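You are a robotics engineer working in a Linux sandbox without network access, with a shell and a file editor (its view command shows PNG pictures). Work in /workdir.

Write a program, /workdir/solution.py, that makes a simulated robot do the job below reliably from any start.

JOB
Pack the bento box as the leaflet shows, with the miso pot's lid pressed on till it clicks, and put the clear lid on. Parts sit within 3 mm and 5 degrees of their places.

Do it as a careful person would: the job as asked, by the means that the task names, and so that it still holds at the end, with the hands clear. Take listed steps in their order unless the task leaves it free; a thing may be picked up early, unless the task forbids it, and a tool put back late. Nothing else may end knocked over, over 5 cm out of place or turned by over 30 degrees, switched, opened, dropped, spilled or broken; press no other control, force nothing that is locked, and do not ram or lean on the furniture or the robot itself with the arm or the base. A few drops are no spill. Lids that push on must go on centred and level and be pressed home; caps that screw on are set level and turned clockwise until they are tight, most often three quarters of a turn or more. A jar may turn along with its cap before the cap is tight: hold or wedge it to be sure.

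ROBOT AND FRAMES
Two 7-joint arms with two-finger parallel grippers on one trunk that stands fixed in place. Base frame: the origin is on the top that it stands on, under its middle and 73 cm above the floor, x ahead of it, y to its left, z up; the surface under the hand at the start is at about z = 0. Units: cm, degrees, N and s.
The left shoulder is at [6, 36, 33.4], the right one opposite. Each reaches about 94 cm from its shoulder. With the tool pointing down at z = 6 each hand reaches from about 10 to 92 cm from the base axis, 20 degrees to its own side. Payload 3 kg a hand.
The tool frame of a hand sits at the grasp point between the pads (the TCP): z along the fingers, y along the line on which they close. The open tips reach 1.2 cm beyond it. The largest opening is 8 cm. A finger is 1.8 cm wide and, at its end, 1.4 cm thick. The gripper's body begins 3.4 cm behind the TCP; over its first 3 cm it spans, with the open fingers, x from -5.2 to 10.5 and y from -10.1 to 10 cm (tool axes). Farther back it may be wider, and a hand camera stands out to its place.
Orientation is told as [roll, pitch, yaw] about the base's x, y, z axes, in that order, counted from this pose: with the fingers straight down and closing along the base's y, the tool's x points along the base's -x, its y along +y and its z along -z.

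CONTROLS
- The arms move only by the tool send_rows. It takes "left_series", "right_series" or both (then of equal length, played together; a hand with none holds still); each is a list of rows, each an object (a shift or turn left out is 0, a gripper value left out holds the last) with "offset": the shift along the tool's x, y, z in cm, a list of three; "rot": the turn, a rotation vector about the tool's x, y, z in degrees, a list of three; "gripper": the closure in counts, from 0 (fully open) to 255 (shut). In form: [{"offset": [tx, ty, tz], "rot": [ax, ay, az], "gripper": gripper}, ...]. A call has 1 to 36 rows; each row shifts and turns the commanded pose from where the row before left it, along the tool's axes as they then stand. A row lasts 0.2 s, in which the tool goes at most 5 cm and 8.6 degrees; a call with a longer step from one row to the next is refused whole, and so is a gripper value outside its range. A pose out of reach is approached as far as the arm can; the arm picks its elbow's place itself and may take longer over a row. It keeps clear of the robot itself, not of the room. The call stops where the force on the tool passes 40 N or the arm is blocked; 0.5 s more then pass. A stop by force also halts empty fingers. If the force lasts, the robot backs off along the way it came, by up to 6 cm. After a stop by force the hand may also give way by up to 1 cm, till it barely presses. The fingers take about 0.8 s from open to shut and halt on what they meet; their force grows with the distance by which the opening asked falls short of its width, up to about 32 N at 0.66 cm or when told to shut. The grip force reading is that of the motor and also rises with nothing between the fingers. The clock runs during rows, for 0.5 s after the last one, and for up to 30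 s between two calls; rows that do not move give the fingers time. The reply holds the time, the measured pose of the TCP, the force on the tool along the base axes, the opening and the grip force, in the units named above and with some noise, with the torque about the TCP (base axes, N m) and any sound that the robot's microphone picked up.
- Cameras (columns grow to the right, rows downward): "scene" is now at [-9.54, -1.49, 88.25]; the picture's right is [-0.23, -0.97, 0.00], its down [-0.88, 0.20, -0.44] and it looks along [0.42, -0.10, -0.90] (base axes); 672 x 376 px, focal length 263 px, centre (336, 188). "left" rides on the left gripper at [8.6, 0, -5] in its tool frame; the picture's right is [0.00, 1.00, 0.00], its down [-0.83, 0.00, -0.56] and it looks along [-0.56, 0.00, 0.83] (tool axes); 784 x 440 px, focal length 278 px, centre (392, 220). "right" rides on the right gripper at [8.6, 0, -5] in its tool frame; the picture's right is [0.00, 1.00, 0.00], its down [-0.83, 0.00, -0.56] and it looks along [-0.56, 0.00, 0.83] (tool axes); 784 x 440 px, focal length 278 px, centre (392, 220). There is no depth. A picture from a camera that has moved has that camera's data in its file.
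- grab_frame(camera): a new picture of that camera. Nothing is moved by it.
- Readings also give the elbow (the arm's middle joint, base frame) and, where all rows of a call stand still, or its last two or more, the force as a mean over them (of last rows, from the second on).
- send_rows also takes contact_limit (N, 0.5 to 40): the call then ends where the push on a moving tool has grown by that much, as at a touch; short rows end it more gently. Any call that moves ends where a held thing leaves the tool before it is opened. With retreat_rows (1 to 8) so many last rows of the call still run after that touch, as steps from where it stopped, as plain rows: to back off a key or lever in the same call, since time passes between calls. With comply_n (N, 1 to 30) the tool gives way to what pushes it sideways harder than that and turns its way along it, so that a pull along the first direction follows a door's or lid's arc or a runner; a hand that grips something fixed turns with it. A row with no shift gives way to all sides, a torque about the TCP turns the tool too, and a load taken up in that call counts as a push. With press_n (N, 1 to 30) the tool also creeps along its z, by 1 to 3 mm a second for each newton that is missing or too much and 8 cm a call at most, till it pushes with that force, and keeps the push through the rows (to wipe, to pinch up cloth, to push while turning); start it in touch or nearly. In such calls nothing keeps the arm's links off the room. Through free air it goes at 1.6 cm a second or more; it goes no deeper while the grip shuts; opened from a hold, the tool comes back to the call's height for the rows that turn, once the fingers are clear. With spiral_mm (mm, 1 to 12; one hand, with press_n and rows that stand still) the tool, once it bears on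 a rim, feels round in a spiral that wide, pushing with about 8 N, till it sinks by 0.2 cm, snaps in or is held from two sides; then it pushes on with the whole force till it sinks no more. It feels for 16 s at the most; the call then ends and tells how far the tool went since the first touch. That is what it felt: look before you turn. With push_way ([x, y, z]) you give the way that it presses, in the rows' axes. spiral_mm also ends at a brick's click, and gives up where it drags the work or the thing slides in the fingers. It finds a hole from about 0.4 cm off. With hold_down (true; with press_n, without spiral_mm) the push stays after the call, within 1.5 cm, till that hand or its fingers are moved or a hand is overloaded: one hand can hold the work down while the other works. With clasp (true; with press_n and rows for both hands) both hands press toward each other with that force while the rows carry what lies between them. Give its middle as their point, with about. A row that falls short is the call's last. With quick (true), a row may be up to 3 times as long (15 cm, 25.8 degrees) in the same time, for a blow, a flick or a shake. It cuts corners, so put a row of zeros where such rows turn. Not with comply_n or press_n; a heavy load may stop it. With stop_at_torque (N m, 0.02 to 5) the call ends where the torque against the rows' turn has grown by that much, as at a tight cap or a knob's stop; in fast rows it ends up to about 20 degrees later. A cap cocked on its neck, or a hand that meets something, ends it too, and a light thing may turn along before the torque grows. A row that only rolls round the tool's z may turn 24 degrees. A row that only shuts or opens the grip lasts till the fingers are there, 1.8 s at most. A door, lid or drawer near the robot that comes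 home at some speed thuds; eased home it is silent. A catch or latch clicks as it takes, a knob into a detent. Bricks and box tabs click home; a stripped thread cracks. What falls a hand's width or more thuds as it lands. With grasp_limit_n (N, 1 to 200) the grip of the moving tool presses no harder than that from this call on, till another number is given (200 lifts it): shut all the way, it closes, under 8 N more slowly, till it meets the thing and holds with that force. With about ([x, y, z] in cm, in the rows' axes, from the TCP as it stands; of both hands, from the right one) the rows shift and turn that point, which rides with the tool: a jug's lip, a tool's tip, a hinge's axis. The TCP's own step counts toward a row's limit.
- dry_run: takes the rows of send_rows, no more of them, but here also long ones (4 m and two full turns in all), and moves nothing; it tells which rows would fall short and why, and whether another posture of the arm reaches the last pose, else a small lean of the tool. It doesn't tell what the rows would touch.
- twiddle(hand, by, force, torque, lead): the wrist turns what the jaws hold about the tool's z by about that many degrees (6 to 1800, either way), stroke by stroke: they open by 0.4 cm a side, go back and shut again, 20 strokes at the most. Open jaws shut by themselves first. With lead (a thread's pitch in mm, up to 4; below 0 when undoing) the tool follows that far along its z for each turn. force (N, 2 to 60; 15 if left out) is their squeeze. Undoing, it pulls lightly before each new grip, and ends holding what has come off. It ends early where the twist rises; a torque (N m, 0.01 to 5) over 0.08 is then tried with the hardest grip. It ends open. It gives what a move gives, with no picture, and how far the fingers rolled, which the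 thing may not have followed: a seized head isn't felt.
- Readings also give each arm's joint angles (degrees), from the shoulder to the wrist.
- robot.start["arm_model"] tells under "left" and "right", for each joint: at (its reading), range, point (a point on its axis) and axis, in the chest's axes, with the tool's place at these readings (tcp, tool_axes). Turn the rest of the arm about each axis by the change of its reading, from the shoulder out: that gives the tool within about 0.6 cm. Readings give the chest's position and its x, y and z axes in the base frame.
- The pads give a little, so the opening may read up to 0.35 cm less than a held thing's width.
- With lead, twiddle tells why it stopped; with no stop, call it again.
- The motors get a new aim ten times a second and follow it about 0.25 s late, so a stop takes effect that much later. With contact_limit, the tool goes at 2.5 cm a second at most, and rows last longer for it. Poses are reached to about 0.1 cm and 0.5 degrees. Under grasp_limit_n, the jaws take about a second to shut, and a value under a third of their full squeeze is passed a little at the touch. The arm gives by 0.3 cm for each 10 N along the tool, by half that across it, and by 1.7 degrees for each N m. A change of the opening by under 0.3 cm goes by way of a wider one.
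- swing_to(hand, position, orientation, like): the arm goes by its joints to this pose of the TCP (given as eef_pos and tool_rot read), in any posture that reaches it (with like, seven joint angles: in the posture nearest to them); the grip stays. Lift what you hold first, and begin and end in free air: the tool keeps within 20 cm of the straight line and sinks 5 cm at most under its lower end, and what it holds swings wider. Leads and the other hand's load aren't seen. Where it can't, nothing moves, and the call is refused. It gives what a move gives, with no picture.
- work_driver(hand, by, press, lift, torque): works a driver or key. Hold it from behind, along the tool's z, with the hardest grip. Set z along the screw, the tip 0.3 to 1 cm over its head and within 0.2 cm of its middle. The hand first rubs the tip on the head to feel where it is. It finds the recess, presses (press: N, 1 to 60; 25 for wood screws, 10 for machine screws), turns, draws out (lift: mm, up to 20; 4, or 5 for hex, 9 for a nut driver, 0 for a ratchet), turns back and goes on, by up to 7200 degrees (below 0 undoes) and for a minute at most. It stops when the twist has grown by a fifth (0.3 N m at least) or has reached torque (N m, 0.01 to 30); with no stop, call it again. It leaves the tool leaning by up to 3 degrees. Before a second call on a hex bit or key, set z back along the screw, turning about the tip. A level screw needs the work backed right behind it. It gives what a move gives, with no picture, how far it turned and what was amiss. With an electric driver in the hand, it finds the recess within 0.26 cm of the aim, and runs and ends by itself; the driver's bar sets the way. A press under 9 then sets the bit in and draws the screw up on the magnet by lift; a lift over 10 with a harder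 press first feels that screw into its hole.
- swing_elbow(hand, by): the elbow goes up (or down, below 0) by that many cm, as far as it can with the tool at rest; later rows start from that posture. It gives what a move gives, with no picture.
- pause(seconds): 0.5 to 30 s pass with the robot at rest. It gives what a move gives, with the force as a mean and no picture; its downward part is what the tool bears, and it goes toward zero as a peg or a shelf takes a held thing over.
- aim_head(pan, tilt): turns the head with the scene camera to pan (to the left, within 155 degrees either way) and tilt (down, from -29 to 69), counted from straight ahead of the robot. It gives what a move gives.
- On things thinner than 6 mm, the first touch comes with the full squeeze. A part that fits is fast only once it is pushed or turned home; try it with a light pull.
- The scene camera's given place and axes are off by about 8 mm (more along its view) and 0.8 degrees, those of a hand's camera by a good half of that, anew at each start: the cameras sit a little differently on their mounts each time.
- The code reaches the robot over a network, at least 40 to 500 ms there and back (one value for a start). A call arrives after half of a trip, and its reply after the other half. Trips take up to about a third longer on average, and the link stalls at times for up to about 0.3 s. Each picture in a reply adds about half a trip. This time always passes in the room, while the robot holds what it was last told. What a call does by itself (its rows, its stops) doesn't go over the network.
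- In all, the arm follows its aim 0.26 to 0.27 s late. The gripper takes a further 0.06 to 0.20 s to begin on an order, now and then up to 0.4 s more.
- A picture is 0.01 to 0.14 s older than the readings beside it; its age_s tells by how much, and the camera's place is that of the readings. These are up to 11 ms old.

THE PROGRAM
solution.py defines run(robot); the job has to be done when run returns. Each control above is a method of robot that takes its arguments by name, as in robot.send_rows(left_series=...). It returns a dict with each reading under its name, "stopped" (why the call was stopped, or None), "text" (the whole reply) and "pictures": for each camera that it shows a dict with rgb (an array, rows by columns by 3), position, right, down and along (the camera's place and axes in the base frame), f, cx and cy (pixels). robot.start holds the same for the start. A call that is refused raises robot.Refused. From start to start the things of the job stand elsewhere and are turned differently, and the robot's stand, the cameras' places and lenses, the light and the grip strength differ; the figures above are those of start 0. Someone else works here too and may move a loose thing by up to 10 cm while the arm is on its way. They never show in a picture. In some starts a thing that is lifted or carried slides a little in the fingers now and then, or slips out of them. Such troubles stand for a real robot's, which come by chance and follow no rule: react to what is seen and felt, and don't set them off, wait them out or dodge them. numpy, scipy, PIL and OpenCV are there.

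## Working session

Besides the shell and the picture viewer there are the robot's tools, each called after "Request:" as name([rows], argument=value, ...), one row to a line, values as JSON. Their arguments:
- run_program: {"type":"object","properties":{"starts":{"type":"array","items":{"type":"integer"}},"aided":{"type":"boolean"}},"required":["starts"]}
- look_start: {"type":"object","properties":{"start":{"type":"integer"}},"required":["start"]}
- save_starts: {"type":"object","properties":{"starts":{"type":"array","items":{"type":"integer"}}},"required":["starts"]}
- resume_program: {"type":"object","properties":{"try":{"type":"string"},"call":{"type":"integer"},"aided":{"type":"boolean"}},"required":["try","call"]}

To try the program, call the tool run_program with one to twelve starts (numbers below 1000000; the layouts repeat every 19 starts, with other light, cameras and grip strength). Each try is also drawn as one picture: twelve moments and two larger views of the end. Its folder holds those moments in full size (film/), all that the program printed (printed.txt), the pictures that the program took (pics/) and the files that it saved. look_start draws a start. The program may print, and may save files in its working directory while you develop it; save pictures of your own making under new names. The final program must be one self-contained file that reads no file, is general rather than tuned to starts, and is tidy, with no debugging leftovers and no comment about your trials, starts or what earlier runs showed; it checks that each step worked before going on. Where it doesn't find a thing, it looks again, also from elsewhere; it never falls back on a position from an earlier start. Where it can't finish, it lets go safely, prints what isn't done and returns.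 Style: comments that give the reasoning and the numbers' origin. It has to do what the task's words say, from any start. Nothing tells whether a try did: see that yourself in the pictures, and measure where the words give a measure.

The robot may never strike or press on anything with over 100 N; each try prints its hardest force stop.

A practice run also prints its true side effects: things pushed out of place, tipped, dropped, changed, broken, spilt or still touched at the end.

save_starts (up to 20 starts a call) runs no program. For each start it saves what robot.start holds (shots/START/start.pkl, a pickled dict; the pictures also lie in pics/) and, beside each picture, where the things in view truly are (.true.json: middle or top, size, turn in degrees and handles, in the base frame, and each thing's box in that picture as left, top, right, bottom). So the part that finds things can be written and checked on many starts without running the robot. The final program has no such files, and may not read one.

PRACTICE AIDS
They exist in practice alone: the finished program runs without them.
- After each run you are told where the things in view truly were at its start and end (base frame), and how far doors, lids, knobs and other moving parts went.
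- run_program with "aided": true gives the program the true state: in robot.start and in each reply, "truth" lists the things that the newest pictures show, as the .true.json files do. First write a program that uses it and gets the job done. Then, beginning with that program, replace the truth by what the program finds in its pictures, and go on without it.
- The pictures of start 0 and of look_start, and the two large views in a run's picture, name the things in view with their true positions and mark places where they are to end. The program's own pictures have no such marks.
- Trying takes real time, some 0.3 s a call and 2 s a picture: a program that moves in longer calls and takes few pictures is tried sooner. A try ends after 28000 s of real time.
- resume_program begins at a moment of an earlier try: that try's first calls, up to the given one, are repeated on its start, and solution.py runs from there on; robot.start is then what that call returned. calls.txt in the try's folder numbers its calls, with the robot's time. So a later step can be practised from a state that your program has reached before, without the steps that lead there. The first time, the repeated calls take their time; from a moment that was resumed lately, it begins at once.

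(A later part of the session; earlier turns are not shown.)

```bash
cd /workdir; ls; wc -l src/*; cat build.sh; cat src/00_head.py
```

```text
build.sh
dev
pics
runs
shots
solution.py
src
src_v1
src_v2
start0
tools
view
   141 src/00_head.py
   292 src/10_arm.py
    27 src/20_truth.py
   449 src/20_vision.py
   176 src/22_tumbled.py
    55 src/25_dev.py
   971 src/30_job.py
  2111 total
#!/bin/bash
cd /workdir
if [ "$1" = final ]; then cat src/00_head.py src/10_arm.py src/20_vision.py src/22_tumbled.py src/30_job.py | grep -v '# DEV$' > solution.py
else cat src/00_head.py src/10_arm.py src/20_vision.py src/22_tumbled.py src/25_dev.py src/30_job.py $1 > solution.py; fi
(cd /tmp && python3 -c "import runpy;runpy.run_path('/workdir/solution.py')"); python3 -m pyflakes solution.py 2>/dev/null | head
"""Packs the bento box as its leaflet shows. Units: cm, degrees, N."""
from collections import namedtuple
from dataclasses import dataclass
from itertools import product

import cv2
import numpy as np
from scipy.ndimage import gaussian_filter1d, minimum_filter1d
from scipy.optimize import least_squares
from scipy.spatial.transform import Rotation

# An upright thing's pose is [x, y, height of its foot, yaw]. That of a tumbled thing or of a
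# tool is [x, y, z, yaw, pitch, roll]; a tool's pitch is a lean about the line on which it closes.


@dataclass(frozen=True)
class Part:
    name: str
    size: tuple          # along its own x, y and z; the fingers close along y
    period: int          # turn after which it is the same again; 0 for a round thing
    bite: float = 0.0    # how far the finger tips go down past its top
    force: float = 8.0   # squeeze: food is soft, the cups are thin
    drop: float = 0.0    # height from which it is let go in the box


@dataclass(eq=False)
class Thing:
    part: Part
    pose: np.ndarray
    place: np.ndarray = None   # in the box's frame, once it has been packed
    fallen: bool = False       # whether it has ever slipped out of the fingers


# The fingers flare out 1.9 cm above their tips and would wedge against the box's wall,
# so the wide pieces are held by their top and let go a little above the floor.
BOX = Part('bento box', (24.4, 18.4, 4.8), 180)
LONG_DIVIDER = Part('long divider', (23.4, 0.4, 3.8), 180, 1.7, 200)
SHORT_DIVIDER = Part('short divider', (17.4, 0.4, 3.8), 180, 1.7, 200)
RICE = Part('rice roll', (3.0, 5.0, 3.0), 180, 0.9, 8, 0.25)
OMELETTE = Part('omelette slice', (3.2, 4.8, 2.4), 180, 0.75, 8, 0.45)
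GREEN_CUP = Part('green side cup', (4.75, 4.75, 2.1), 0, 0.55, 5, 0.5)
ORANGE_CUP = Part('orange side cup', (4.75, 4.75, 2.1), 0, 0.55, 5, 0.5)
MEATBALL = Part('meatball', (3.1, 3.1, 2.8), 0, 1.55, 3)
TOMATO = Part('cherry tomato', (2.9, 2.9, 2.6), 0, 1.45, 6)
SUSHI = Part('sushi roll', (3.1, 3.1, 2.6), 360, 1.6, 6, 0.15)
POT = Part('miso pot', (2.8, 2.8, 2.6), 0, 1.6, 8, 0.15)
POT_LID = Part('pot lid', (3.1, 3.1, 1.1), 0, 0.8, 200)
CLEAR_LID = Part('bento lid', (25.4, 19.4, 3.3), 180, 1.3, 200)
SHEET = Part('leaflet', (42.0, 0.0, 26.2), 180)   # its pose is that of its lower edge

FLOOR = 0.5        # the box's floor above the table
RIM = 4.8          # and its rim
CUP_RIM = 2.6      # a side cup's rim, in the box
RACK = 1.0         # the dividers' foot in their rack
BOARD = 0.8        # the chopping board's top above the table
COVERED = 3.8      # the clear lid's foot when it is home on the box
LEAN = 0.577       # the leaflet leans back by 30 degrees: this much for each cm of height

DIVIDERS = (LONG_DIVIDER, SHORT_DIVIDER)
CUPS = (GREEN_CUP, ORANGE_CUP)
BALLS = (TOMATO, MEATBALL)
# What sits in or on another part, and how far above that part's foot.
SEATS = {MEATBALL: (ORANGE_CUP, 0.4), TOMATO: (GREEN_CUP, 0.4), POT_LID: (POT, 2.0)}

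# The leaflet's steps in their order, each with its place as measured on the
# leaflet's plan: from the box's middle to the right, away from the reader, up, turn.
LEAFLET = [
    (LONG_DIVIDER, (0, 0, FLOOR, 0)),
    (SHORT_DIVIDER, (0, 0, FLOOR, 90)),
    (RICE, (-9.6, 4.5, FLOOR, 0)),
    (RICE, (-6.0, 4.5, FLOOR, 0)),
    (RICE, (-2.4, 4.5, FLOOR, 0)),
    (OMELETTE, (-8.3, -4.5, FLOOR, 0)),
    (OMELETTE, (-3.7, -4.5, FLOOR, 0)),
    (ORANGE_CUP, (8.7, 4.5, FLOOR, 0)),
    (GREEN_CUP, (3.3, 4.5, FLOOR, 0)),
    (MEATBALL, (8.7, 4.5, FLOOR + 0.4, 0)),
    (TOMATO, (3.3, 4.5, FLOOR + 0.4, 0)),
    (SUSHI, (2.4, -4.5, FLOOR, 0)),
    (SUSHI, (6.0, -4.5, FLOOR, 0)),
    (POT, (9.6, -4.5, FLOOR, 0)),
    (POT_LID, (9.6, -4.5, FLOOR + 2.0, 0)),
    (CLEAR_LID, (0, 0, COVERED, 0)),
]


class Trouble(Exception):
    """A step that could not be done."""


def wrap(angle, period=360):
    return (angle + period / 2) % period - period / 2


def heading(yaw):
    return np.array([np.cos(np.radians(yaw)), np.sin(np.radians(yaw))])


def bearing(vector):
    return np.degrees(np.arctan2(vector[1], vector[0]))


def apart(a, b):
    """Distance between two places, seen from above."""
    return float(np.hypot(a[0] - b[0], a[1] - b[1]))


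def attitude(pose):
    return Rotation.from_euler('ZYX', np.append(pose[3:], [0, 0])[:3], degrees=True)


def placed(pose, points):
    """Points of a thing's own frame, in the base frame."""
    return np.asarray(points, float) @ attitude(pose).as_matrix().T + pose[:3]


def frame(pose):
    """A pose as a 4 x 4 matrix. A tool's frame is then that of an upright thing in its grip."""
    return np.block([[attitude(pose).as_matrix(), np.c_[pose[:3]]], [0, 0, 0, 1]])


def pose_of(matrix):
    return np.append(matrix[:3, 3], Rotation.from_matrix(matrix[:3, :3]).as_euler('ZYX', degrees=True))


def tilt(pose):
    return np.degrees(np.arccos(np.clip(frame(pose)[2, 2], -1, 1)))


def compose(pose, inner):
    """The pose of what sits at `inner` in the frame of a thing at `pose`."""
    return np.append(placed(pose, inner[:3]), pose[3] + inner[3])


def relative(pose, other):
    """The pose `other` in the frame of a thing at `pose`."""
    c, s = heading(pose[3])
    x, y, z = other[:3] - pose[:3]
    return np.array([c * x + s * y, c * y - s * x, z, other[3] - pose[3]])
```

```bash
cd /workdir; cat src/10_arm.py
```

```text
# ------------------------------------------------------------------ the arms

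SHOULDERS = {'left': np.array([6.0, 36.0, 33.4]), 'right': np.array([6.0, -36.0, 33.4])}
CAMERA_MOUNT = np.array([8.62, 0.0, -5.05])
CAMERA_DOWN = 34.2   # the pitch at which a hand's camera looks straight down
TIP = 1.2            # the finger tips beyond the TCP
FARTHEST = 66.0      # x that the wrist's top may reach: the wall behind the leaflet is at 75
TRAVEL = 8.5         # TCP height at which the finger tips clear the box's rim by 2.5 cm


def tool_axes(yaw, pitch, roll=0.0):
    turn = Rotation.from_euler('xyz', [roll, pitch, yaw], degrees=True)
    return turn.as_matrix() @ np.diag([-1.0, 1.0, -1.0])


def tool_for_camera(x, y, z, yaw, pitch):
    """The tool's pose that puts its camera at x, y, z."""
    return np.r_[np.array([x, y, z]) - tool_axes(yaw, pitch) @ CAMERA_MOUNT, yaw, pitch, 0]


def raised(tool, z):
    return np.r_[tool[:2], z, tool[3:]]


def swung(tool, pivot, turn):
    """The tool's pose after a turn (a rotation vector in the base's axes) about a point."""
    rotation = Rotation.from_rotvec(turn, degrees=True)
    axes = rotation.as_matrix() @ tool_axes(*tool[3:]) @ tool_axes(0, 0)
    roll, pitch, yaw = Rotation.from_matrix(axes).as_euler('xyz', degrees=True)
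    return np.r_[pivot + rotation.apply(tool[:3] - pivot), tool[3] + wrap(yaw - tool[3]), pitch, roll]


def hand_blocks(opening):
    """The hand as blocks (lowest and highest corner) in the tool's frame, for y >= 0.

    The first three are the body, the electronics and the camera; the others make
    a finger, which is 1.4 thick and from 1.9 above its tip flares by 0.7 for each cm.
    """
    blocks = [[[-2.7, -1, -12], [2.7, 10.1, -3.4]],
              [[-5.7, -1, -12], [-2.7, 3.5, -5.2]],
              [[2.7, -1, -12], [11.0, 2.4, -5.7]]]
    for flare in (0, 0.15, 0.3, 0.45, 0.6, 0.75, 0.9, 1.2):
        lowest = TIP - (1.85 + flare / 0.7 if flare else 0)
        blocks.append([[-0.9, opening / 2, -3.4], [0.9, opening / 2 + 1.38 + flare, lowest]])
    return np.array(blocks)


# Points along the lower edges of the hand's body; with them, the finger tips and the wrist.
BODY = np.array([[x, side * high[1], high[2]] for low, high in hand_blocks(0)[:3]
                 for x in (low[0], high[0]) for side in np.linspace(-1, 1, 5)])
HAND = np.vstack([BODY, [-0.9, 0, TIP], [0.9, 0, TIP],
                  *([*5.5 * heading(turn), z] for turn in range(0, 360, 45) for z in (-12, -21, -31))])


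class Arm:
    """One arm. Rows are steps from the commanded pose, so that pose is tracked here."""

    def __init__(self, robot, side):
        self.robot, self.side = robot, side
        self.sign = 1 if side == 'right' else -1
        self.shoulder = SHOULDERS[side]
        self.other_shoulder = SHOULDERS['left' if side == 'right' else 'right']
        self.aim = np.zeros(6)
        self.holding = False
        self.clicks = 0
        self.leaflet = None   # its pose, once it has been seen
        self._read(robot.start)
        self._adopt()

    def _read(self, reply):
        def reading(name):
            return reply[f'{self.side}_{name}']
        roll, pitch, yaw = reading('tool_rot')
        self.at = np.r_[reading('eef_pos'), self.aim[3] + wrap(yaw - self.aim[3]), pitch, roll]
        self.opening = reading('opening')
        self.joints = reading('joint angles')
        text = reply.get('text', '')
        self.text = text  # DEV
        self.force = np.array(reply.get(f'{self.side}_mean force', reading('wrist_force')))  # DEV
        self.torque = np.array(reading('torque'))  # DEV
        self.clicks += any(line.startswith('heard') and ('snap' in line or 'click' in line)
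                           for line in text.splitlines())
        if 'left the tool' in text or self.opening < 0.15:
            self.holding = False

    def _adopt(self):
        """After a stop, or a pose out of reach, the robot goes on from where it is."""
        self.aim = self.at.copy()

    def _rows(self, way, step, turn):
        """Rows through the poses of `way`, each with the pose that it ends at."""
        rows, last, axes = [], self.aim, tool_axes(*self.aim[3:])
        for goal in way:
            start = last
            count = max(np.linalg.norm(goal[:3] - start[:3]) / step,
                        np.linalg.norm(goal[3:] - start[3:]) / turn, 1)
            for pose in np.linspace(start, goal, int(np.ceil(count)) + 1)[1:]:
                new_axes = tool_axes(*pose[3:])
                rot = Rotation.from_matrix(axes.T @ new_axes).as_rotvec(degrees=True)
                row = {'offset': (axes.T @ (pose[:3] - last[:3])).tolist(), 'rot': rot.tolist()}
                rows.append((row, pose))
                last, axes = pose, new_axes
        return rows

    def _send(self, rows, **options):
        reply = self.robot.send_rows(**{f'{self.side}_series': rows}, **options)
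        self._read(reply)
        return reply['stopped']

    def move(self, *way, step=4.0, opening=None, **options):
        """Goes through the poses in straight lines. Tells whether it got to the last."""
        rows = self._rows([np.asarray(pose, float) for pose in way], step, turn=6.5)
        if opening is not None:
            # The fingers are empty; under a grasp limit they would close too slowly.
            rows[0][0]['gripper'], options['grasp_limit_n'] = self._counts(opening), 200
        for first in range(0, len(rows), 36):
            batch = rows[first:first + 36]
            self.aim = batch[-1][1]
            stopped = self._send([row for row, _ in batch], **options)
            if (stopped or np.linalg.norm(self.at[:3] - self.aim[:3]) > 0.6
                    or np.abs(self.at[3:] - self.aim[3:]).max() > 3):
                self._adopt()
                return False
        return True

    def feel_to(self, goal, limit=3.0, step=0.5):
        """Goes slowly to `goal`, unless it touches something with `limit` first."""
        return self.move(self.aim + goal - self.at, step=step, contact_limit=limit)

    def trim(self, goal, within=0.06, level=0.12):
        """Takes out what is read to be left of the way to `goal`. Tells whether it moved freely.

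        The joints stick and slip by about 1 mm, so a full correction would overshoot.
        """
        for _ in range(5 if level > 0.1 else 8):
            error = goal - self.at
            if np.hypot(*error[:2]) < within and abs(error[2]) < level and abs(error[3]) < 5 * within:
                break
            if not self.move(self.aim + 0.65 * error, contact_limit=3):
                return False
        return True

    def drag(self, shift, force):
        """Moves by `shift` while pressing down; the first rows let the push build up."""
        self.move(*[self.aim] * 3, self.aim + shift, step=0.1, press_n=force)
        self._adopt()

    @staticmethod
    def _counts(opening):
        return int(round(255 * (1 - min(max(opening, 0), 8) / 8)))

    def open_to(self, opening):
        self.holding = False
        if self._send([{'gripper': self._counts(opening)}]):
            self._adopt()

    def shut(self, force):
        if self._send([{'gripper': 255}], grasp_limit_n=force):
            self._adopt()

    def rest(self, seconds=0.5):
        self._read(self.robot.pause(seconds=seconds))

    def azimuth(self, place):
        return bearing(place[:2] - self.shoulder[:2])

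    def yaw_for(self, place, yaw):
        """`yaw` plus the whole turns that the last joint needs (its range: -209 to 119)."""
        middle = self.azimuth(place) + self.sign * 45
        return middle + wrap(yaw - middle)

    def reach(self, tool):
        """How far (cm) a pose lies within what the arm reaches with its elbow up.

        From the arm's model: the wrist is 20.7 behind the TCP and 8.8 to the side
        of the tool's axis, and can be from 21.1 to 71.9 away from the shoulder.
        """
        along = tool_axes(*tool[3:])[:, 2]
        flange = tool[:3] - 20.7 * along - self.shoulder
        outward = np.append(flange[:2], 0)
        outward -= (outward @ along) * along
        wrist = np.linalg.norm(flange - 8.8 * outward / np.linalg.norm(outward))
        return min(wrist - 21.3, 70.5 - wrist)

    def room(self, tool):
        """How much farther ahead a pose could lie, before the back wall or the leaflet is too near."""
        axes = tool_axes(*tool[3:])
        room = FARTHEST - tool[0] + 31 * axes[0, 2]
        if self.leaflet is None:
            return room
        x, y, z = attitude(self.leaflet).inv().apply(HAND @ axes.T + tool[:3] - self.leaflet[:3]).T
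        facing = (np.abs(x) < SHEET.size[0] / 2 + 1.5) & (z < SHEET.size[2] + 1.5)
        return (LEAN * z - y - 0.8)[facing].min(initial=room)

    def ease(self, tool):
        """Like `reach`, with the room ahead and the last joint's range counted in."""
        return min(self.reach(tool), 3 * self.room(tool) + 0.1,
                   (150 - abs(tool[3] - self.azimuth(tool) - self.sign * 45)) / 10)

    def base_gap(self, tool):
        """How far the hand's body is from the axis of the other arm's base; it needs about 10 cm."""
        points = BODY @ tool_axes(*tool[3:]).T + tool[:3]
        return np.hypot(*(points[:, :2] - self.other_shoulder[:2]).T).min()

    def eased(self, tool):
        """A pose shifted till it is in easy reach, and clear of what is ahead and of the other arm's base."""
        tool = tool + [min(self.room(tool), 0), 0, 0, 0, 0, 0]
        for _ in range(40):
            if self.reach(tool) < 1.5:
                tool[:2] += heading(self.azimuth(tool)) * (1 if apart(tool, self.shoulder) < 50 else -1)
            elif self.base_gap(tool) < 12:
                tool[:2] += heading(bearing(tool[:2] - self.other_shoulder[:2]))
            else:
                break
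        return tool + [min(self.room(tool), 0), 0, 0, 0, 0, 0]

    def can_follow(self, *way):
        """Asks the robot whether all of this way is in reach and clear of itself."""
        rows = [row for row, _ in self._rows(way, step=25.0, turn=60.0)]
        return 'fall short' not in self.robot.dry_run(**{f'{self.side}_series': rows})['text']

    def route(self, start, goal, height=TRAVEL):
        """A way from one pose to another: up, across and down.

        It bends round the arm's own shoulder, which the tool can't come near. Near the
        other arm's base it goes straight in and out, and turns only from 25 cm off,
        where even the clear lid's corners pass.
        """
        height = max(height, min(start[2], goal[2]))
        rise, arrive = (raised(pose, max(height, pose[2])) for pose in (start, goal))
        leave, come = rise.copy(), arrive.copy()
        for pose in (leave, come):
            away = pose[:2] - self.other_shoulder[:2]
            pose[:2] += heading(bearing(away)) * max(25 - np.hypot(*away), 0)
        across = np.linspace(leave, come, int(max(apart(leave, come) / 12, abs(come[3] - leave[3]) / 20)) + 2)
        nearest = min(apart(leave, self.shoulder), apart(come, self.shoulder), 40)
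        for pose in across[1:-1]:
            pose[:2] += heading(self.azimuth(pose)) * max(nearest - apart(pose, self.shoulder), 0)
            pose[:] = self.eased(pose)
        way, last = [], start
        for pose in [rise, *across, arrive, goal]:
            if np.abs(pose - last).max() > 0.02:
                way.append(pose)
                last = pose
        return way or [goal]

    def travel(self, goal, height=TRAVEL, **options):
        return self.move(*self.route(self.aim, np.asarray(goal, float), height), **options)

    def rise(self, height=TRAVEL, step=1.5):
        """Goes straight up, to `height` and by 3 cm at least."""
        return self.move(raised(self.aim, max(height, self.aim[2] + 3)), step=step)

    def swing(self, x, y, z, yaw):
        """Goes by the joints to an upright pose, with the elbow in the upright plane through it.

        The two links are 32.66 and 39.28 long. The hand has to be empty.
        """
        pose = np.array([x, y, z, yaw, 0, 0], float)
        azimuth, out, up = self.azimuth(pose), apart(pose, self.shoulder) - 8.8, z - 12.7
        span = min(np.hypot(out, up), 70)
        elbow = 206.8 - np.degrees(np.arccos((32.66**2 + 39.28**2 - span**2) / (2 * 32.66 * 39.28)))
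        upper = bearing([up, out]) - 14.6 - np.degrees(
            np.arccos((32.66**2 + span**2 - 39.28**2) / (2 * 32.66 * span)))
        like = [self.sign * azimuth, upper, 0, elbow, 0, 180 - upper - elbow, self.sign * (azimuth - yaw)]
        self.rise(16, 4)
        try:
            self._read(self.robot.swing_to(hand=self.side, position=pose[:3].tolist(),
                                           orientation=[0, 0, float(wrap(yaw))],
                                           like=[float(angle) for angle in like]))
        except self.robot.Refused:
            return False
        self.at[3] = yaw + wrap(self.at[3] - yaw)
        self.aim = pose if np.abs(self.at - pose).max() < 1 else self.at.copy()
        return self.aim is pose

    def lift_elbow(self, sunk=40):
        """Near its shoulder the arm lets its elbow sink outward, where it could meet a wall."""
        if abs(self.joints[2]) >= sunk:
            radius = np.clip(apart(self.aim, self.shoulder), 36, 65)
            place = self.shoulder[:2] + radius * heading(self.azimuth(self.aim))
            self.swing(*place, 22, self.yaw_for(place, self.aim[3]))

    def park(self):
        """Waits on its own side of the table, so high that the other arm passes below."""
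        spot = np.r_[(50.0, -37, 58) if self.side == 'right' else (42.0, 46, 42), 0, 0, 0]
        if np.abs(self.aim - spot).max() < 1:
            return
        self.rise(16, 4)
        if not (self.travel(spot, height=16) or self.swing(*spot[:4])):
            raise Trouble(f'the {self.side} arm does not get out of the way')
```

```bash
cd /workdir; cat src/20_vision.py
```

```text
# ------------------------------------------------------------------ seeing

# Pictures are balanced so that the lit table has this colour, which makes rice white.
TABLE_COLOUR = np.array([0.89, 1.0, 0.95], np.float32)

# Colours as soft ranges (from none, to full, to full, to none) of hue, saturation, value.
ANY = (-999, -998, 998, 999)
PAINTS = {
    'dark': (ANY, ANY, (-2, -1, 0.32, 0.50)),
    'pitch': (ANY, ANY, (-2, -1, 0.13, 0.22)),
    'nori': (ANY, (-2, -1, 0.22, 0.31), (-2, -1, 0.38, 0.55)),
    'grey': (ANY, (-2, -1, 0.045, 0.08), (0.36, 0.52, 9, 10)),
    'dusk': (ANY, (-2, -1, 0.045, 0.08), (0.18, 0.30, 9, 10)),
    'blush': ((-55, -35, 45, 70), (-2, -1, 0.14, 0.22), (0.36, 0.52, 9, 10)),
    'red': ((-28, -14, 9, 16), (0.26, 0.42, 2, 3), (0.06, 0.14, 9, 10)),
    'sheen': ((-40, -25, 8, 16), (0.06, 0.12, 2, 3), (0.85, 1.05, 9, 10)),
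    'scarlet': ((0, 4, 14, 20), (0.45, 0.60, 2, 3), (0.10, 0.22, 9, 10)),
    'brown': ((4, 11, 27, 33), (0.16, 0.28, 0.68, 0.80), (0.04, 0.10, 0.80, 1.0)),
    'meat': ((4, 11, 27, 33), (0.16, 0.28, 0.68, 0.80), (0.04, 0.10, 0.50, 0.66)),
    'orange': ((15, 21, 33, 38), (0.42, 0.62, 2, 3), (0.10, 0.22, 9, 10)),
    'yellow': ((30, 36, 52, 62), (0.26, 0.40, 2, 3), (0.15, 0.30, 9, 10)),
    'green': ((60, 78, 125, 140), (0.20, 0.34, 2, 3), (0.05, 0.12, 9, 10)),
    'blue': ((200, 208, 232, 245), (0.46, 0.58, 2, 3), (0.10, 0.20, 9, 10)),
    'board': ((192, 200, 214, 222), (0.22, 0.30, 0.44, 0.52), (0.20, 0.32, 9, 10)),
    'table': ((70, 95, 165, 185), (0.04, 0.07, 0.16, 0.22), (0.35, 0.48, 9, 10)),
}
# White things turn pinkish in the light that the box's red floor throws back.
MIXTURES = {'white': ('grey', 'blush'), 'black': ('nori', 'pitch'), 'rice': ('white', 'black'),
            'lacquer': ('red', 'sheen'), 'egg': ('yellow', 'orange'), 'china': ('white', 'dusk'),
            'filling': ('white', 'orange', 'green')}


class View:
    """A hand camera's picture with its place in the room."""

    def __init__(self, picture, tcp, mount, opening, load=0.0):
        self.raw = cv2.GaussianBlur(picture['rgb'].astype(np.float32), (0, 0), 0.7) + 1
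        self.focal = picture['f']
        self.middle = np.array([picture['cx'], picture['cy']]) - 0.5   # as pixel indices
        axes = np.array([picture[k] for k in ('right', 'down', 'along')], float)
        c, s = heading(CAMERA_DOWN)
        self.tcp, self.tool = tcp, axes.T @ [[0, 1, 0], [-c, 0, -s], [-s, 0, c]]
        # The place given with a picture is about 1 mm aside from what the tool's
        # own reading implies, and it is that reading that the grip goes by.
        self.given = tcp + self.tool @ CAMERA_MOUNT, axes
        self.opening, self.load = opening, load   # how far a held thing reaches past the TCP
        self.rgb, self.hsv, self.paints = None, None, {}
        self.remount(mount)
        self.mask_fingers()

    def remount(self, mount):
        """`mount`: the camera's shift and turn from where it is said to be, in its own axes."""
        position, axes = self.given
        self.position = position + mount[:3] @ axes
        self.axes = Rotation.from_rotvec(mount[3:], degrees=True).as_matrix().T @ axes

    def balance(self, table):
        self.rgb = self.raw * (TABLE_COLOUR / np.float32(table))
        self.hsv = cv2.cvtColor(self.rgb, cv2.COLOR_RGB2HSV)
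        self.hsv[..., 0] = (self.hsv[..., 0] + 60) % 360 - 60

    def project(self, points):
        seen = (points - self.position) @ self.axes.T
        pixels = self.middle + self.focal * seen[..., :2] / np.maximum(seen[..., 2:], 0.5)
        return np.clip(pixels, -9000, 9000)

    def mask_fingers(self):
        """Sets `clear`, which is 1 where the fingers and their load don't hide the room."""
        clear = np.ones(self.raw.shape[:2], np.float32)
        # Each finger as two convex pieces, given by their sections (inner y, outer y, z).
        pieces = [[[x, side * (self.opening / 2 + y), z] for *ys, z in piece for y in ys for x in (-1, 1)]
                  for piece in (((0, 1.4, TIP), (0, 1.4, -0.6)), ((0, 1.4, -0.6), (1.5, 4.0, -4.5)))
                  for side in (-1, 1)]
        if self.load:
            pieces.append(list(product((-1.7, 1.7), (-self.opening / 2, self.opening / 2), (-0.5, self.load))))
        for corners in pieces:
            hull = cv2.convexHull(self.project(np.array(corners) @ self.tool.T + self.tcp).astype(np.int32))
            cv2.fillConvexPoly(clear, hull, 0)
        self.clear = cv2.erode(clear, np.ones((7, 7)), borderValue=0)

    def paint(self, name):
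        """How much each pixel is of this colour, from 0 to 1."""
        if name not in self.paints:
            if name in ('light', 'shade'):
                # These have no bounds: any step of a fifth in brightness makes an edge.
                share = np.log(self.hsv[..., 2]) * (1.5 if name == 'light' else -1.5)
            elif name in MIXTURES:
                share = np.minimum(sum(self.paint(part) for part in MIXTURES[name]), 1)
            else:
                share = 1
                for k, (a, b, c, d) in enumerate(PAINTS[name]):
                    value = self.hsv[..., k]
                    share = share * np.clip(np.minimum((value - a) / (b - a), (d - value) / (d - c)), 0, 1)
            self.paints[name] = share
        return self.paints[name]

    @staticmethod
    def sample(image, pixels):
        pixels = pixels.astype(np.float32)
        return cv2.remap(image, pixels[..., 0], pixels[..., 1], cv2.INTER_LINEAR)

    def sample_many(self, image, pixels):
        """Like `sample`, of three layers, for a list of pixels that may be longer than OpenCV takes."""
        rows = np.resize(pixels, (len(pixels) // 1000 + 1, 1000, 2))
        return self.sample(image, rows).reshape(-1, 3)[:len(pixels)]

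    def from_above(self, image, xs, ys, z):
        """The picture as a map of the level z; rows follow x and columns y."""
        grid = np.stack(np.meshgrid(xs, ys, [z], indexing='ij'), -1)[:, :, 0]
        return self.sample(image, self.project(grid))


def ring(a, b, z, corner=None):
    """Points round a rectangle with rounded corners (a circle if none is given), at height z."""
    corner = a / 2 if corner is None else corner
    directions = heading(np.arange(3.75, 360, 7.5)).T
    points = np.sign(directions) * [a / 2 - corner, b / 2 - corner] + corner * directions
    if a > 10:
        # A long side may pass behind the camera; it needs points on its visible part.
        points = np.vstack(np.linspace(points, np.roll(points, 1, 0), 10, endpoint=False))
    return np.c_[points, np.full(len(points), z)]


def turned(*profile):
    """Points on a round body, from (diameter, height) pairs."""
    return np.vstack([ring(width, width, z) for width, z in profile])


def ball(width, height):
    angles = np.radians(np.arange(-84, 90, 12))
    return turned(*zip(width * np.cos(angles), height / 2 * (1 + np.sin(angles))))


def slab(a, b, corner, low, high):
    return np.vstack([ring(a, b, low, corner), ring(a, b, high, corner)])


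def loaf(*profile):
    """Points on a rice roll, from the (width, y) of its rounded square sections."""
    sections = [ring(width, width, y, 0.75) for width, y in profile]
    return np.vstack(sections)[:, [0, 2, 1]] + [0, 0, 1.5]


def rounded(a, b, corner, low, high):
    """The band from `low` to `high` outside (below 0: inside) a rounded rectangle's edge."""
    def inside(x, y):
        dx, dy = np.abs(x) - a / 2 + corner, np.abs(y) - b / 2 + corner
        beyond = np.hypot(np.maximum(dx, 0), np.maximum(dy, 0)) + np.minimum(np.maximum(dx, dy), 0) - corner
        return (beyond >= low) & (beyond <= high)
    return inside


def disc(low, high):
    return rounded(0, 0, 0, low, high)


def blob(paint, z, a, b=None, corner=None):
    """The patches of a thing of one colour that stands free."""
    shape = (a, b or a, corner or a / 2)
    return [(paint, 1, z, rounded(*shape, -9, -0.15)), (paint, -0.8, z, rounded(*shape, 0.5, 1.1))]


def cup_look(paint):
    """Its floor may be filled, or mirror the lamp, so it is known by its wall alone."""
    return Look([(paint, 1, 1.8, disc(1.7, 2.15)), (paint, -0.8, 1.5, disc(2.75, 3.35))],
                [(paint, turned((3.9, 0), (4.7, 2.0)))], lumps=0.08)


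def divider_look(length):
    """Its sides mirror the table, so it is known by its top edge alone."""
    return Look([('lacquer', 1, 3.8, rounded(length, 0.36, 0, -9, 0)),
                 ('lacquer', -0.5, 3.8, lambda x, y: (abs(abs(x) - length / 2 - 1.5) < 1) & (abs(y) < 0.4)),
                 ('lacquer', -0.5, 3.4, lambda x, y: (abs(x) < length / 2) & (abs(abs(y) - 1.8) < 0.3))],
                [('lacquer', ring(length, 0.4, 3.8, 0.01))])


# How each thing looks, as measured in close pictures. `patches` (colour, weight, height,
# region seen from above) find it roughly; `bodies` (colour, points of a convex body)
# give the outlines that are then fitted to the picture's edges. `plain` is the share of
# these outlines that shows, where bodies hide each other or the ground is of the same
# colour, and `lumps` is how far the real outline strays from them.
Look = namedtuple('Look', 'patches bodies plain lumps', defaults=[1.0, 0.0])
LOOKS = {
    BOX: Look([('dark', 0.8, 4.8, rounded(24.4, 18.4, 0.8, -0.7, -0.1)),
               ('dark', -0.7, 4.0, rounded(24.4, 18.4, 0.8, 0.8, 1.6)),
               ('red', 0.4, 0.5, rounded(24.4, 18.4, 0.8, -9, -2))],
              [('dark', np.vstack([ring(23.8, 17.8, 0, 0.8), ring(24.42, 18.42, 4.55, 0.8),
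                                   ring(24.3, 18.3, 4.68, 0.8)]))]),
    CLEAR_LID: Look([('dark', 0.7, 1.0, rounded(25.4, 19.4, 0, -0.45, 0)),
                     ('dark', 0.4, 3.0, rounded(6, 1.2, 0, -9, -0.1)),
                     ('dark', -0.7, 1.0, rounded(25.4, 19.4, 0, -2.4, -1.4)),
                     ('dark', -0.4, 1.0, rounded(25.4, 19.4, 0, 0.8, 1.4))],
                    [('dark', slab(25.35, 19.33, 0.01, 0, 1.27))]),
    SHEET: Look([('grey', 1.3, 1.0, lambda x, y: (abs(x) < 20.5) & (abs(y - 1.2) < 0.8)),
                 ('grey', -1.0, 0.0, lambda x, y: (abs(x) < 20.5) & (abs(y + 1.0) < 0.6)),
                 ('grey', -0.5, 0.5, lambda x, y: (abs(abs(x) - 22.5) < 0.9) & (abs(y) < 0.9))],
                [('grey', np.array([[x, LEAN * z, z] for x in np.linspace(-21, 21, 15)
                                    for z in np.linspace(0.45, 26.2, 15)]))]),
    LONG_DIVIDER: divider_look(23.4),
    SHORT_DIVIDER: divider_look(17.4),
    RICE: Look([('black', 0.5, 2.4, rounded(2.4, 1.7, 0, -9, 0)),
                ('white', 0.5, 2.4, lambda x, y: (abs(x) < 1.1) & (abs(y - 1.7) < 0.5)),
                ('white', 0.5, 2.4, lambda x, y: (abs(x) < 1.1) & (abs(y + 1.7) < 0.5)),
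                ('white', -0.5, 2.4, rounded(2.4, 1.7, 0, -9, 0)),
                ('rice', -0.4, 1.8, lambda x, y: (abs(x) < 1.5) & (abs(abs(y) - 3.3) < 0.4))],
               [('white', loaf((2.1, -2.36), (2.82, -2.06), (2.82, -1.0))),
                ('white', loaf((2.1, 2.36), (2.82, 2.06), (2.82, 1.0))),
                ('black', loaf((2.88, -0.98), (2.88, 0.98)))], 0.7, 0.08),
    OMELETTE: Look(blob('yellow', 1.5, 3.2, 4.8, 1.2),
                   [('yellow', slab(3.11, 4.7, 1.17, 0.04, 2.32))], lumps=0.13),
    SUSHI: Look([('white', 1.1, 2.6, disc(0.7, 1.3)), ('white', -0.9, 2.6, disc(1.7, 2.1)),
                 ('white', -0.2, 2.6, disc(0, 0.4)), ('brown', -0.6, 2.6, disc(0.6, 1.0))],
                [('light', turned((2.92, 2.55)))]),
    POT: Look([('brown', 0.6, 2.6, disc(0, 0.9)), ('white', 0.5, 2.6, disc(1.1, 1.4)),
               ('brown', -0.8, 2.6, disc(1.3, 1.8))],
              [('brown', turned((2.0, 2.58)))]),
    POT_LID: Look(blob('blue', 0.7, 3.1), [('blue', turned((3.06, 0), (3.06, 1.0)))]),
    GREEN_CUP: cup_look('green'),
    ORANGE_CUP: cup_look('orange'),
    TOMATO: Look(blob('scarlet', 1.3, 2.9), [('scarlet', ball(2.82, 2.55))]),
    MEATBALL: Look([('meat', 1.15, 1.4, disc(0, 1.3)), ('meat', -0.4, 1.4, disc(1.95, 2.55))],
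                   [('shade', ball(3.0, 2.75))], 0.85, 0.13),
}


def likeness(view, part, pose):
    """How well the colours at a pose agree with the part's patches: about 1 at best."""
    reach = max(part.size[:2]) / 2 + 2.6
    x, y = np.mgrid[-reach:reach:0.17, -reach:reach:0.17]
    score = 0.0
    for paint, weight, z, inside in LOOKS[part].patches:
        within = inside(x, y)
        pixels = view.project(placed(pose, np.c_[x[within], y[within], np.full(within.sum(), z)]))
        seen = view.sample(view.clear, pixels[None])
        score += weight * (view.sample(view.paint(paint), pixels[None]) * seen).sum() / max(seen.sum(), 0.3 * seen.size)
    return score


def matches(view, part, middle, radius, foot):
    """Rough poses of `part` within `radius` of a place, the likeliest first."""
    large = part.size[0] > 10
    cell = 0.3 if large else 0.2
    half = int((np.hypot(*part.size[:2]) / 2 + 2.2) / cell)
    steps = np.arange(-int(radius / cell) - half, int(radius / cell) + half + 1) * cell
    dx, dy = np.mgrid[-half:half + 1, -half:half + 1] * cell
    patches = LOOKS[part].patches
    maps = [view.from_above(view.paint(paint) * view.clear, middle[0] + steps, middle[1] + steps, foot + z)
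            for paint, _, z, _ in patches]
    best = np.full((len(steps), len(steps)), -9.0, np.float32)
    best_yaw = np.zeros_like(best)
    for yaw in np.arange(-180, 0, 3 if large else 10) if part.period == 180 else [-90]:
        c, s = heading(yaw)
        score = 0
        for image, (_, weight, _, inside) in zip(maps, patches):
            kernel = inside(c * dx + s * dy, c * dy - s * dx).astype(np.float32)
            score = score + cv2.filter2D(image, -1, kernel * (weight / max(kernel.sum(), 1)))
        best_yaw[score > best] = yaw
        best = np.maximum(best, score)
    best[np.hypot(*np.meshgrid(steps, steps)) > radius] = -9
    found = []
    while len(found) < 8 and best.max() > 0.3:
        i, j = np.unravel_index(best.argmax(), best.shape)
        found.append(np.array([middle[0] + steps[i], middle[1] + steps[j], foot, best_yaw[i, j]]))
        cv2.circle(best, (int(j), int(i)), int(2.2 / cell), -9, -1)
    return found


def outline(view, pose, body):
    """Points of a convex body along its outline, 3 pixels apart, with outward normals."""
    body = body[(placed(pose, body) - view.position) @ view.axes[2] > 2]
    if len(body) < 3:
        return np.zeros((0, 3)), np.zeros((0, 2))
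    pixels = view.project(placed(pose, body))
    order = cv2.convexHull(pixels.astype(np.float32), returnPoints=False)[:, 0]
    order = np.append(order, order[0])
    sides = np.diff(pixels[order], axis=0)
    lengths = np.hypot(*sides.T) + 1e-9
    run = np.append(0, np.cumsum(lengths))
    stops = np.linspace(0, run[-1], int(max(run[-1] / 3, 24)), endpoint=False)
    k = np.searchsorted(run, stops, side='right') - 1
    share = ((stops - run[k]) / lengths[k])[:, None]
    points = body[order[k]] * (1 - share) + body[order[k + 1]] * share
    within = (np.abs(view.project(placed(pose, points)) - view.middle) < view.middle).all(1)
    return points[within], (sides[k] / lengths[k, None])[within, ::-1] * [1, -1]


# For each visible point of an outline: the point, the outline's normal and the picture's
# edge that was found along it. `visible` also lists the points that found none.
Edges = namedtuple('Edges', 'view points normals pixels visible')


def find_edges(view, pose, bodies, reach):
    """Looks up to `reach` cm to both sides of the outlines for where their colour ends."""
    parts = [[np.zeros((0, n)) for n in (3, 2, 2, 3)]]
    for paint, body in bodies:
        points, normals = outline(view, pose, body)
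        if not len(points):
            continue
        pixels = view.project(placed(pose, points))
        span = np.clip(reach * pixels_per_cm(view, pose), 2.5, 30)
        offsets = np.arange(-np.ceil(span) - 2.5, np.ceil(span) + 2.6, 0.5)
        lines = pixels[:, None] + normals[:, None] * offsets[:, None]
        colours, share = view.sample(view.rgb, lines), view.sample(view.paint(paint), lines)
        visible = view.sample(view.clear, lines[:, len(offsets) // 2 - 4:][:, :9]).min(1) > 0.5
        if paint == 'dark':
            # Black lacquer has dashes of light along its edges, and its walls mirror the
            # table: take the darkest of neighbouring lines, and the upper edges alone.
            colours = minimum_filter1d(colours, 7, axis=0, mode='wrap')
            share = -minimum_filter1d(-share, 7, axis=0, mode='wrap')
            visible &= points[:, 2] > 0.9 * body[:, 2].max()
        step = np.linalg.norm(colours[:, 2:] - colours[:, :-2], axis=2)[:, 3:-3]
        strength = step * np.clip(share[:, :-8] - share[:, 8:], 0, 1)
        offsets = offsets[4:-4]
        k = (strength * np.exp(-0.5 * (offsets / span) ** 2))[:, 1:-1].argmax(1) + 1
        rows = np.arange(len(k))
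        good = (strength[rows, k] > 0.012) & (share[rows, k] - share[rows, k + 8] > 0.3)
        # The edge is the middle of the steepest stretch next to that place.
        near = np.abs(np.arange(len(offsets)) - k[:, None]) <= 3
        weights = np.maximum(step * near - 0.6 * (step * near).max(1, keepdims=True), 0) + 1e-12
        shift = weights @ offsets / weights.sum(1)
        keep = good & visible
        parts.append((points[keep], normals[keep], (pixels + normals * shift[:, None])[keep], points[visible]))
    return Edges(view, *map(np.vstack, zip(*parts)))


def misfit(edges, pose):
    """Pixels by which the outline at this pose misses each edge."""
    return ((edges.view.project(placed(pose, edges.points)) - edges.pixels) * edges.normals).sum(1)


def pixels_per_cm(view, pose):
    return view.focal / np.linalg.norm(view.position - pose[:3])


def support(edges, pose, part, strict=True):
    """The share of the visible outline that lies on an edge of the picture.

    A frame's long sides still fit when it has slid along them, so strictly
    its sides and its ends are counted apart, and the worse of them tells.
    """
    slack = max(1.5, 1.5 * LOOKS[part].lumps * pixels_per_cm(edges.view, pose))
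    close = edges.points[np.abs(misfit(edges, pose)) < slack]
    if not (strict and part in (BOX, CLEAR_LID)):
        return min(len(close) / max(len(edges.visible), 1) / LOOKS[part].plain, 1)
    ends = [np.abs(points[:, 0]) - np.abs(points[:, 1]) > 3 for points in (close, edges.visible)]
    return min((ends[0] == end).sum() / max((ends[1] == end).sum(), 20) for end in (True, False))


def fit(view, part, pose, free=(0, 1, 3), reach=0.6, strict=True):
    """Moves the `free` numbers of a pose till the outlines lie on the picture's edges.

    Gives the pose and its support.
    """
    pose, free, look = np.array(pose, float), list(free), LOOKS[part]
    for reach in (reach, reach * 0.6, min(reach * 0.35, 0.2), 0.15):
        edges = find_edges(view, pose, look.bodies, max(reach, 2 * look.lumps))
        if len(edges.points) < 10:
            return pose, 0.0

        def residuals(change):
            moved = pose.copy()
            moved[free] += change
            # The small pull keeps in place what the visible edges leave open.
            return np.append(misfit(edges, moved), 0.2 * change)
        scale = max(0.5 + 3 * (reach - 0.15), look.lumps * pixels_per_cm(view, pose))
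        pose[free] += least_squares(residuals, np.zeros(len(free)), loss='cauchy',
                                    f_scale=scale, max_nfev=12).x
    return pose, support(edges, pose, part, strict)


def filling_turn(view, pose):
    """A sushi roll's yaw: the way from its green filling to its orange one. None if unseen."""
    steps = np.arange(-0.9, 0.91, 0.05)
    offsets = np.stack(np.meshgrid(steps, steps, indexing='ij'), -1)
    colour = view.from_above(view.rgb, pose[0] + steps, pose[1] + steps, pose[2] + 2.57)
    warmth = (colour[..., 0] - colour[..., 1]) / (colour.max() + 1e-6)
    middles = []
    for side in (-warmth, warmth):
        weight = np.maximum(side - side.max() / 2, 0)
        if not side.max() > 0.06:
            return None
        middles.append(np.tensordot(weight, offsets) / weight.sum())
    return bearing(middles[1] - middles[0])


def between_ends(view, part, pose):
    """A divider's pose slid to midway between its ends. None unless both are seen.

    Glare can pale an end too much for `fit`, but it stays redder than the table.
    """
    shifts, falls = np.arange(-3, 3.01, 0.02), []
    for end in (-1, 1):
        line = np.c_[end * part.size[0] / 2 + shifts, 0 * shifts, 0 * shifts + part.size[2]]
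        pixels = view.project(placed(pose, line))[None]
        red, green, _ = view.sample(view.rgb, pixels)[0].T + 1e-3
        fall = -end * gaussian_filter1d((red - green) / (red + green), 5, order=1)
        falls.append(np.maximum(fall, 0) * view.sample(view.clear, pixels)[0])
    both = np.sqrt(falls[0] * falls[1])
    return compose(pose, np.array([shifts[both.argmax()], 0, 0, 0])) if both.max() > 0.004 else None


def table_colour(view, known=None):
    """The lit table's colour in this picture: the commonest tint on the work area.

    Once a camera's tint is known, only the brightness is measured again.
    """
    colours = view.from_above(view.raw * view.clear[..., None],
                              np.arange(8, 56, 0.5), np.arange(-48, 48, 0.5), 0).reshape(-1, 3)
    colours = colours[colours.min(1) > 25]
    tints = np.log(colours[:, [0, 2]] / colours[:, [1]])
    if known is None:
        counts, reds, blues = np.histogram2d(*tints.T, bins=60, range=[[-0.6, 0.6]] * 2)
        i, j = np.unravel_index(cv2.GaussianBlur(counts, (0, 0), 1).argmax(), counts.shape)
        tint = np.array([reds[i], blues[j]]) + 0.01
    else:
        tint = np.log(known[[0, 2]] / known[1])
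    table = colours[np.hypot(*(tints - tint).T) < 0.04]
    if len(table) < 100:
        return known
    lit = np.median(table[table[:, 1] >= np.median(table[:, 1])], axis=0)
    return lit if known is None else known * lit[1] / known[1]


def calibrate(views, box):
    """The camera's true mount, from pictures of the box taken with the hand turned.

    Gives the mount, the box's pose and how well the worst picture agrees with both.
    """
    mount = np.zeros(6)
    poses = [fit(view, BOX, box, free=(0, 1, 2, 3), reach=1.5)[0] for view in views]
    for reach in (0.2, 0.2, 0.15):
        found = [find_edges(view, pose, LOOKS[BOX].bodies, reach) for view, pose in zip(views, poses)]

        def residuals(x):
            for view in views:
                view.remount(x[:6])
            return np.concatenate([misfit(edges, np.array([x[6], x[7], 0, x[8]])) for edges in found]
                                  + [0.5 * x[:6]])
        x = np.r_[mount, box[[0, 1, 3]]]
        for scale in (4, 0.5):
            x = least_squares(residuals, x, loss='cauchy', f_scale=scale, max_nfev=25).x
        residuals(x)
        mount, box = x[:6], np.array([x[6], x[7], 0, x[8]])
        poses = [box] * len(views)
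    for view in views:
        view.mask_fingers()
    return mount, box, min(support(edges, box, BOX, strict=False) for edges in found)
```

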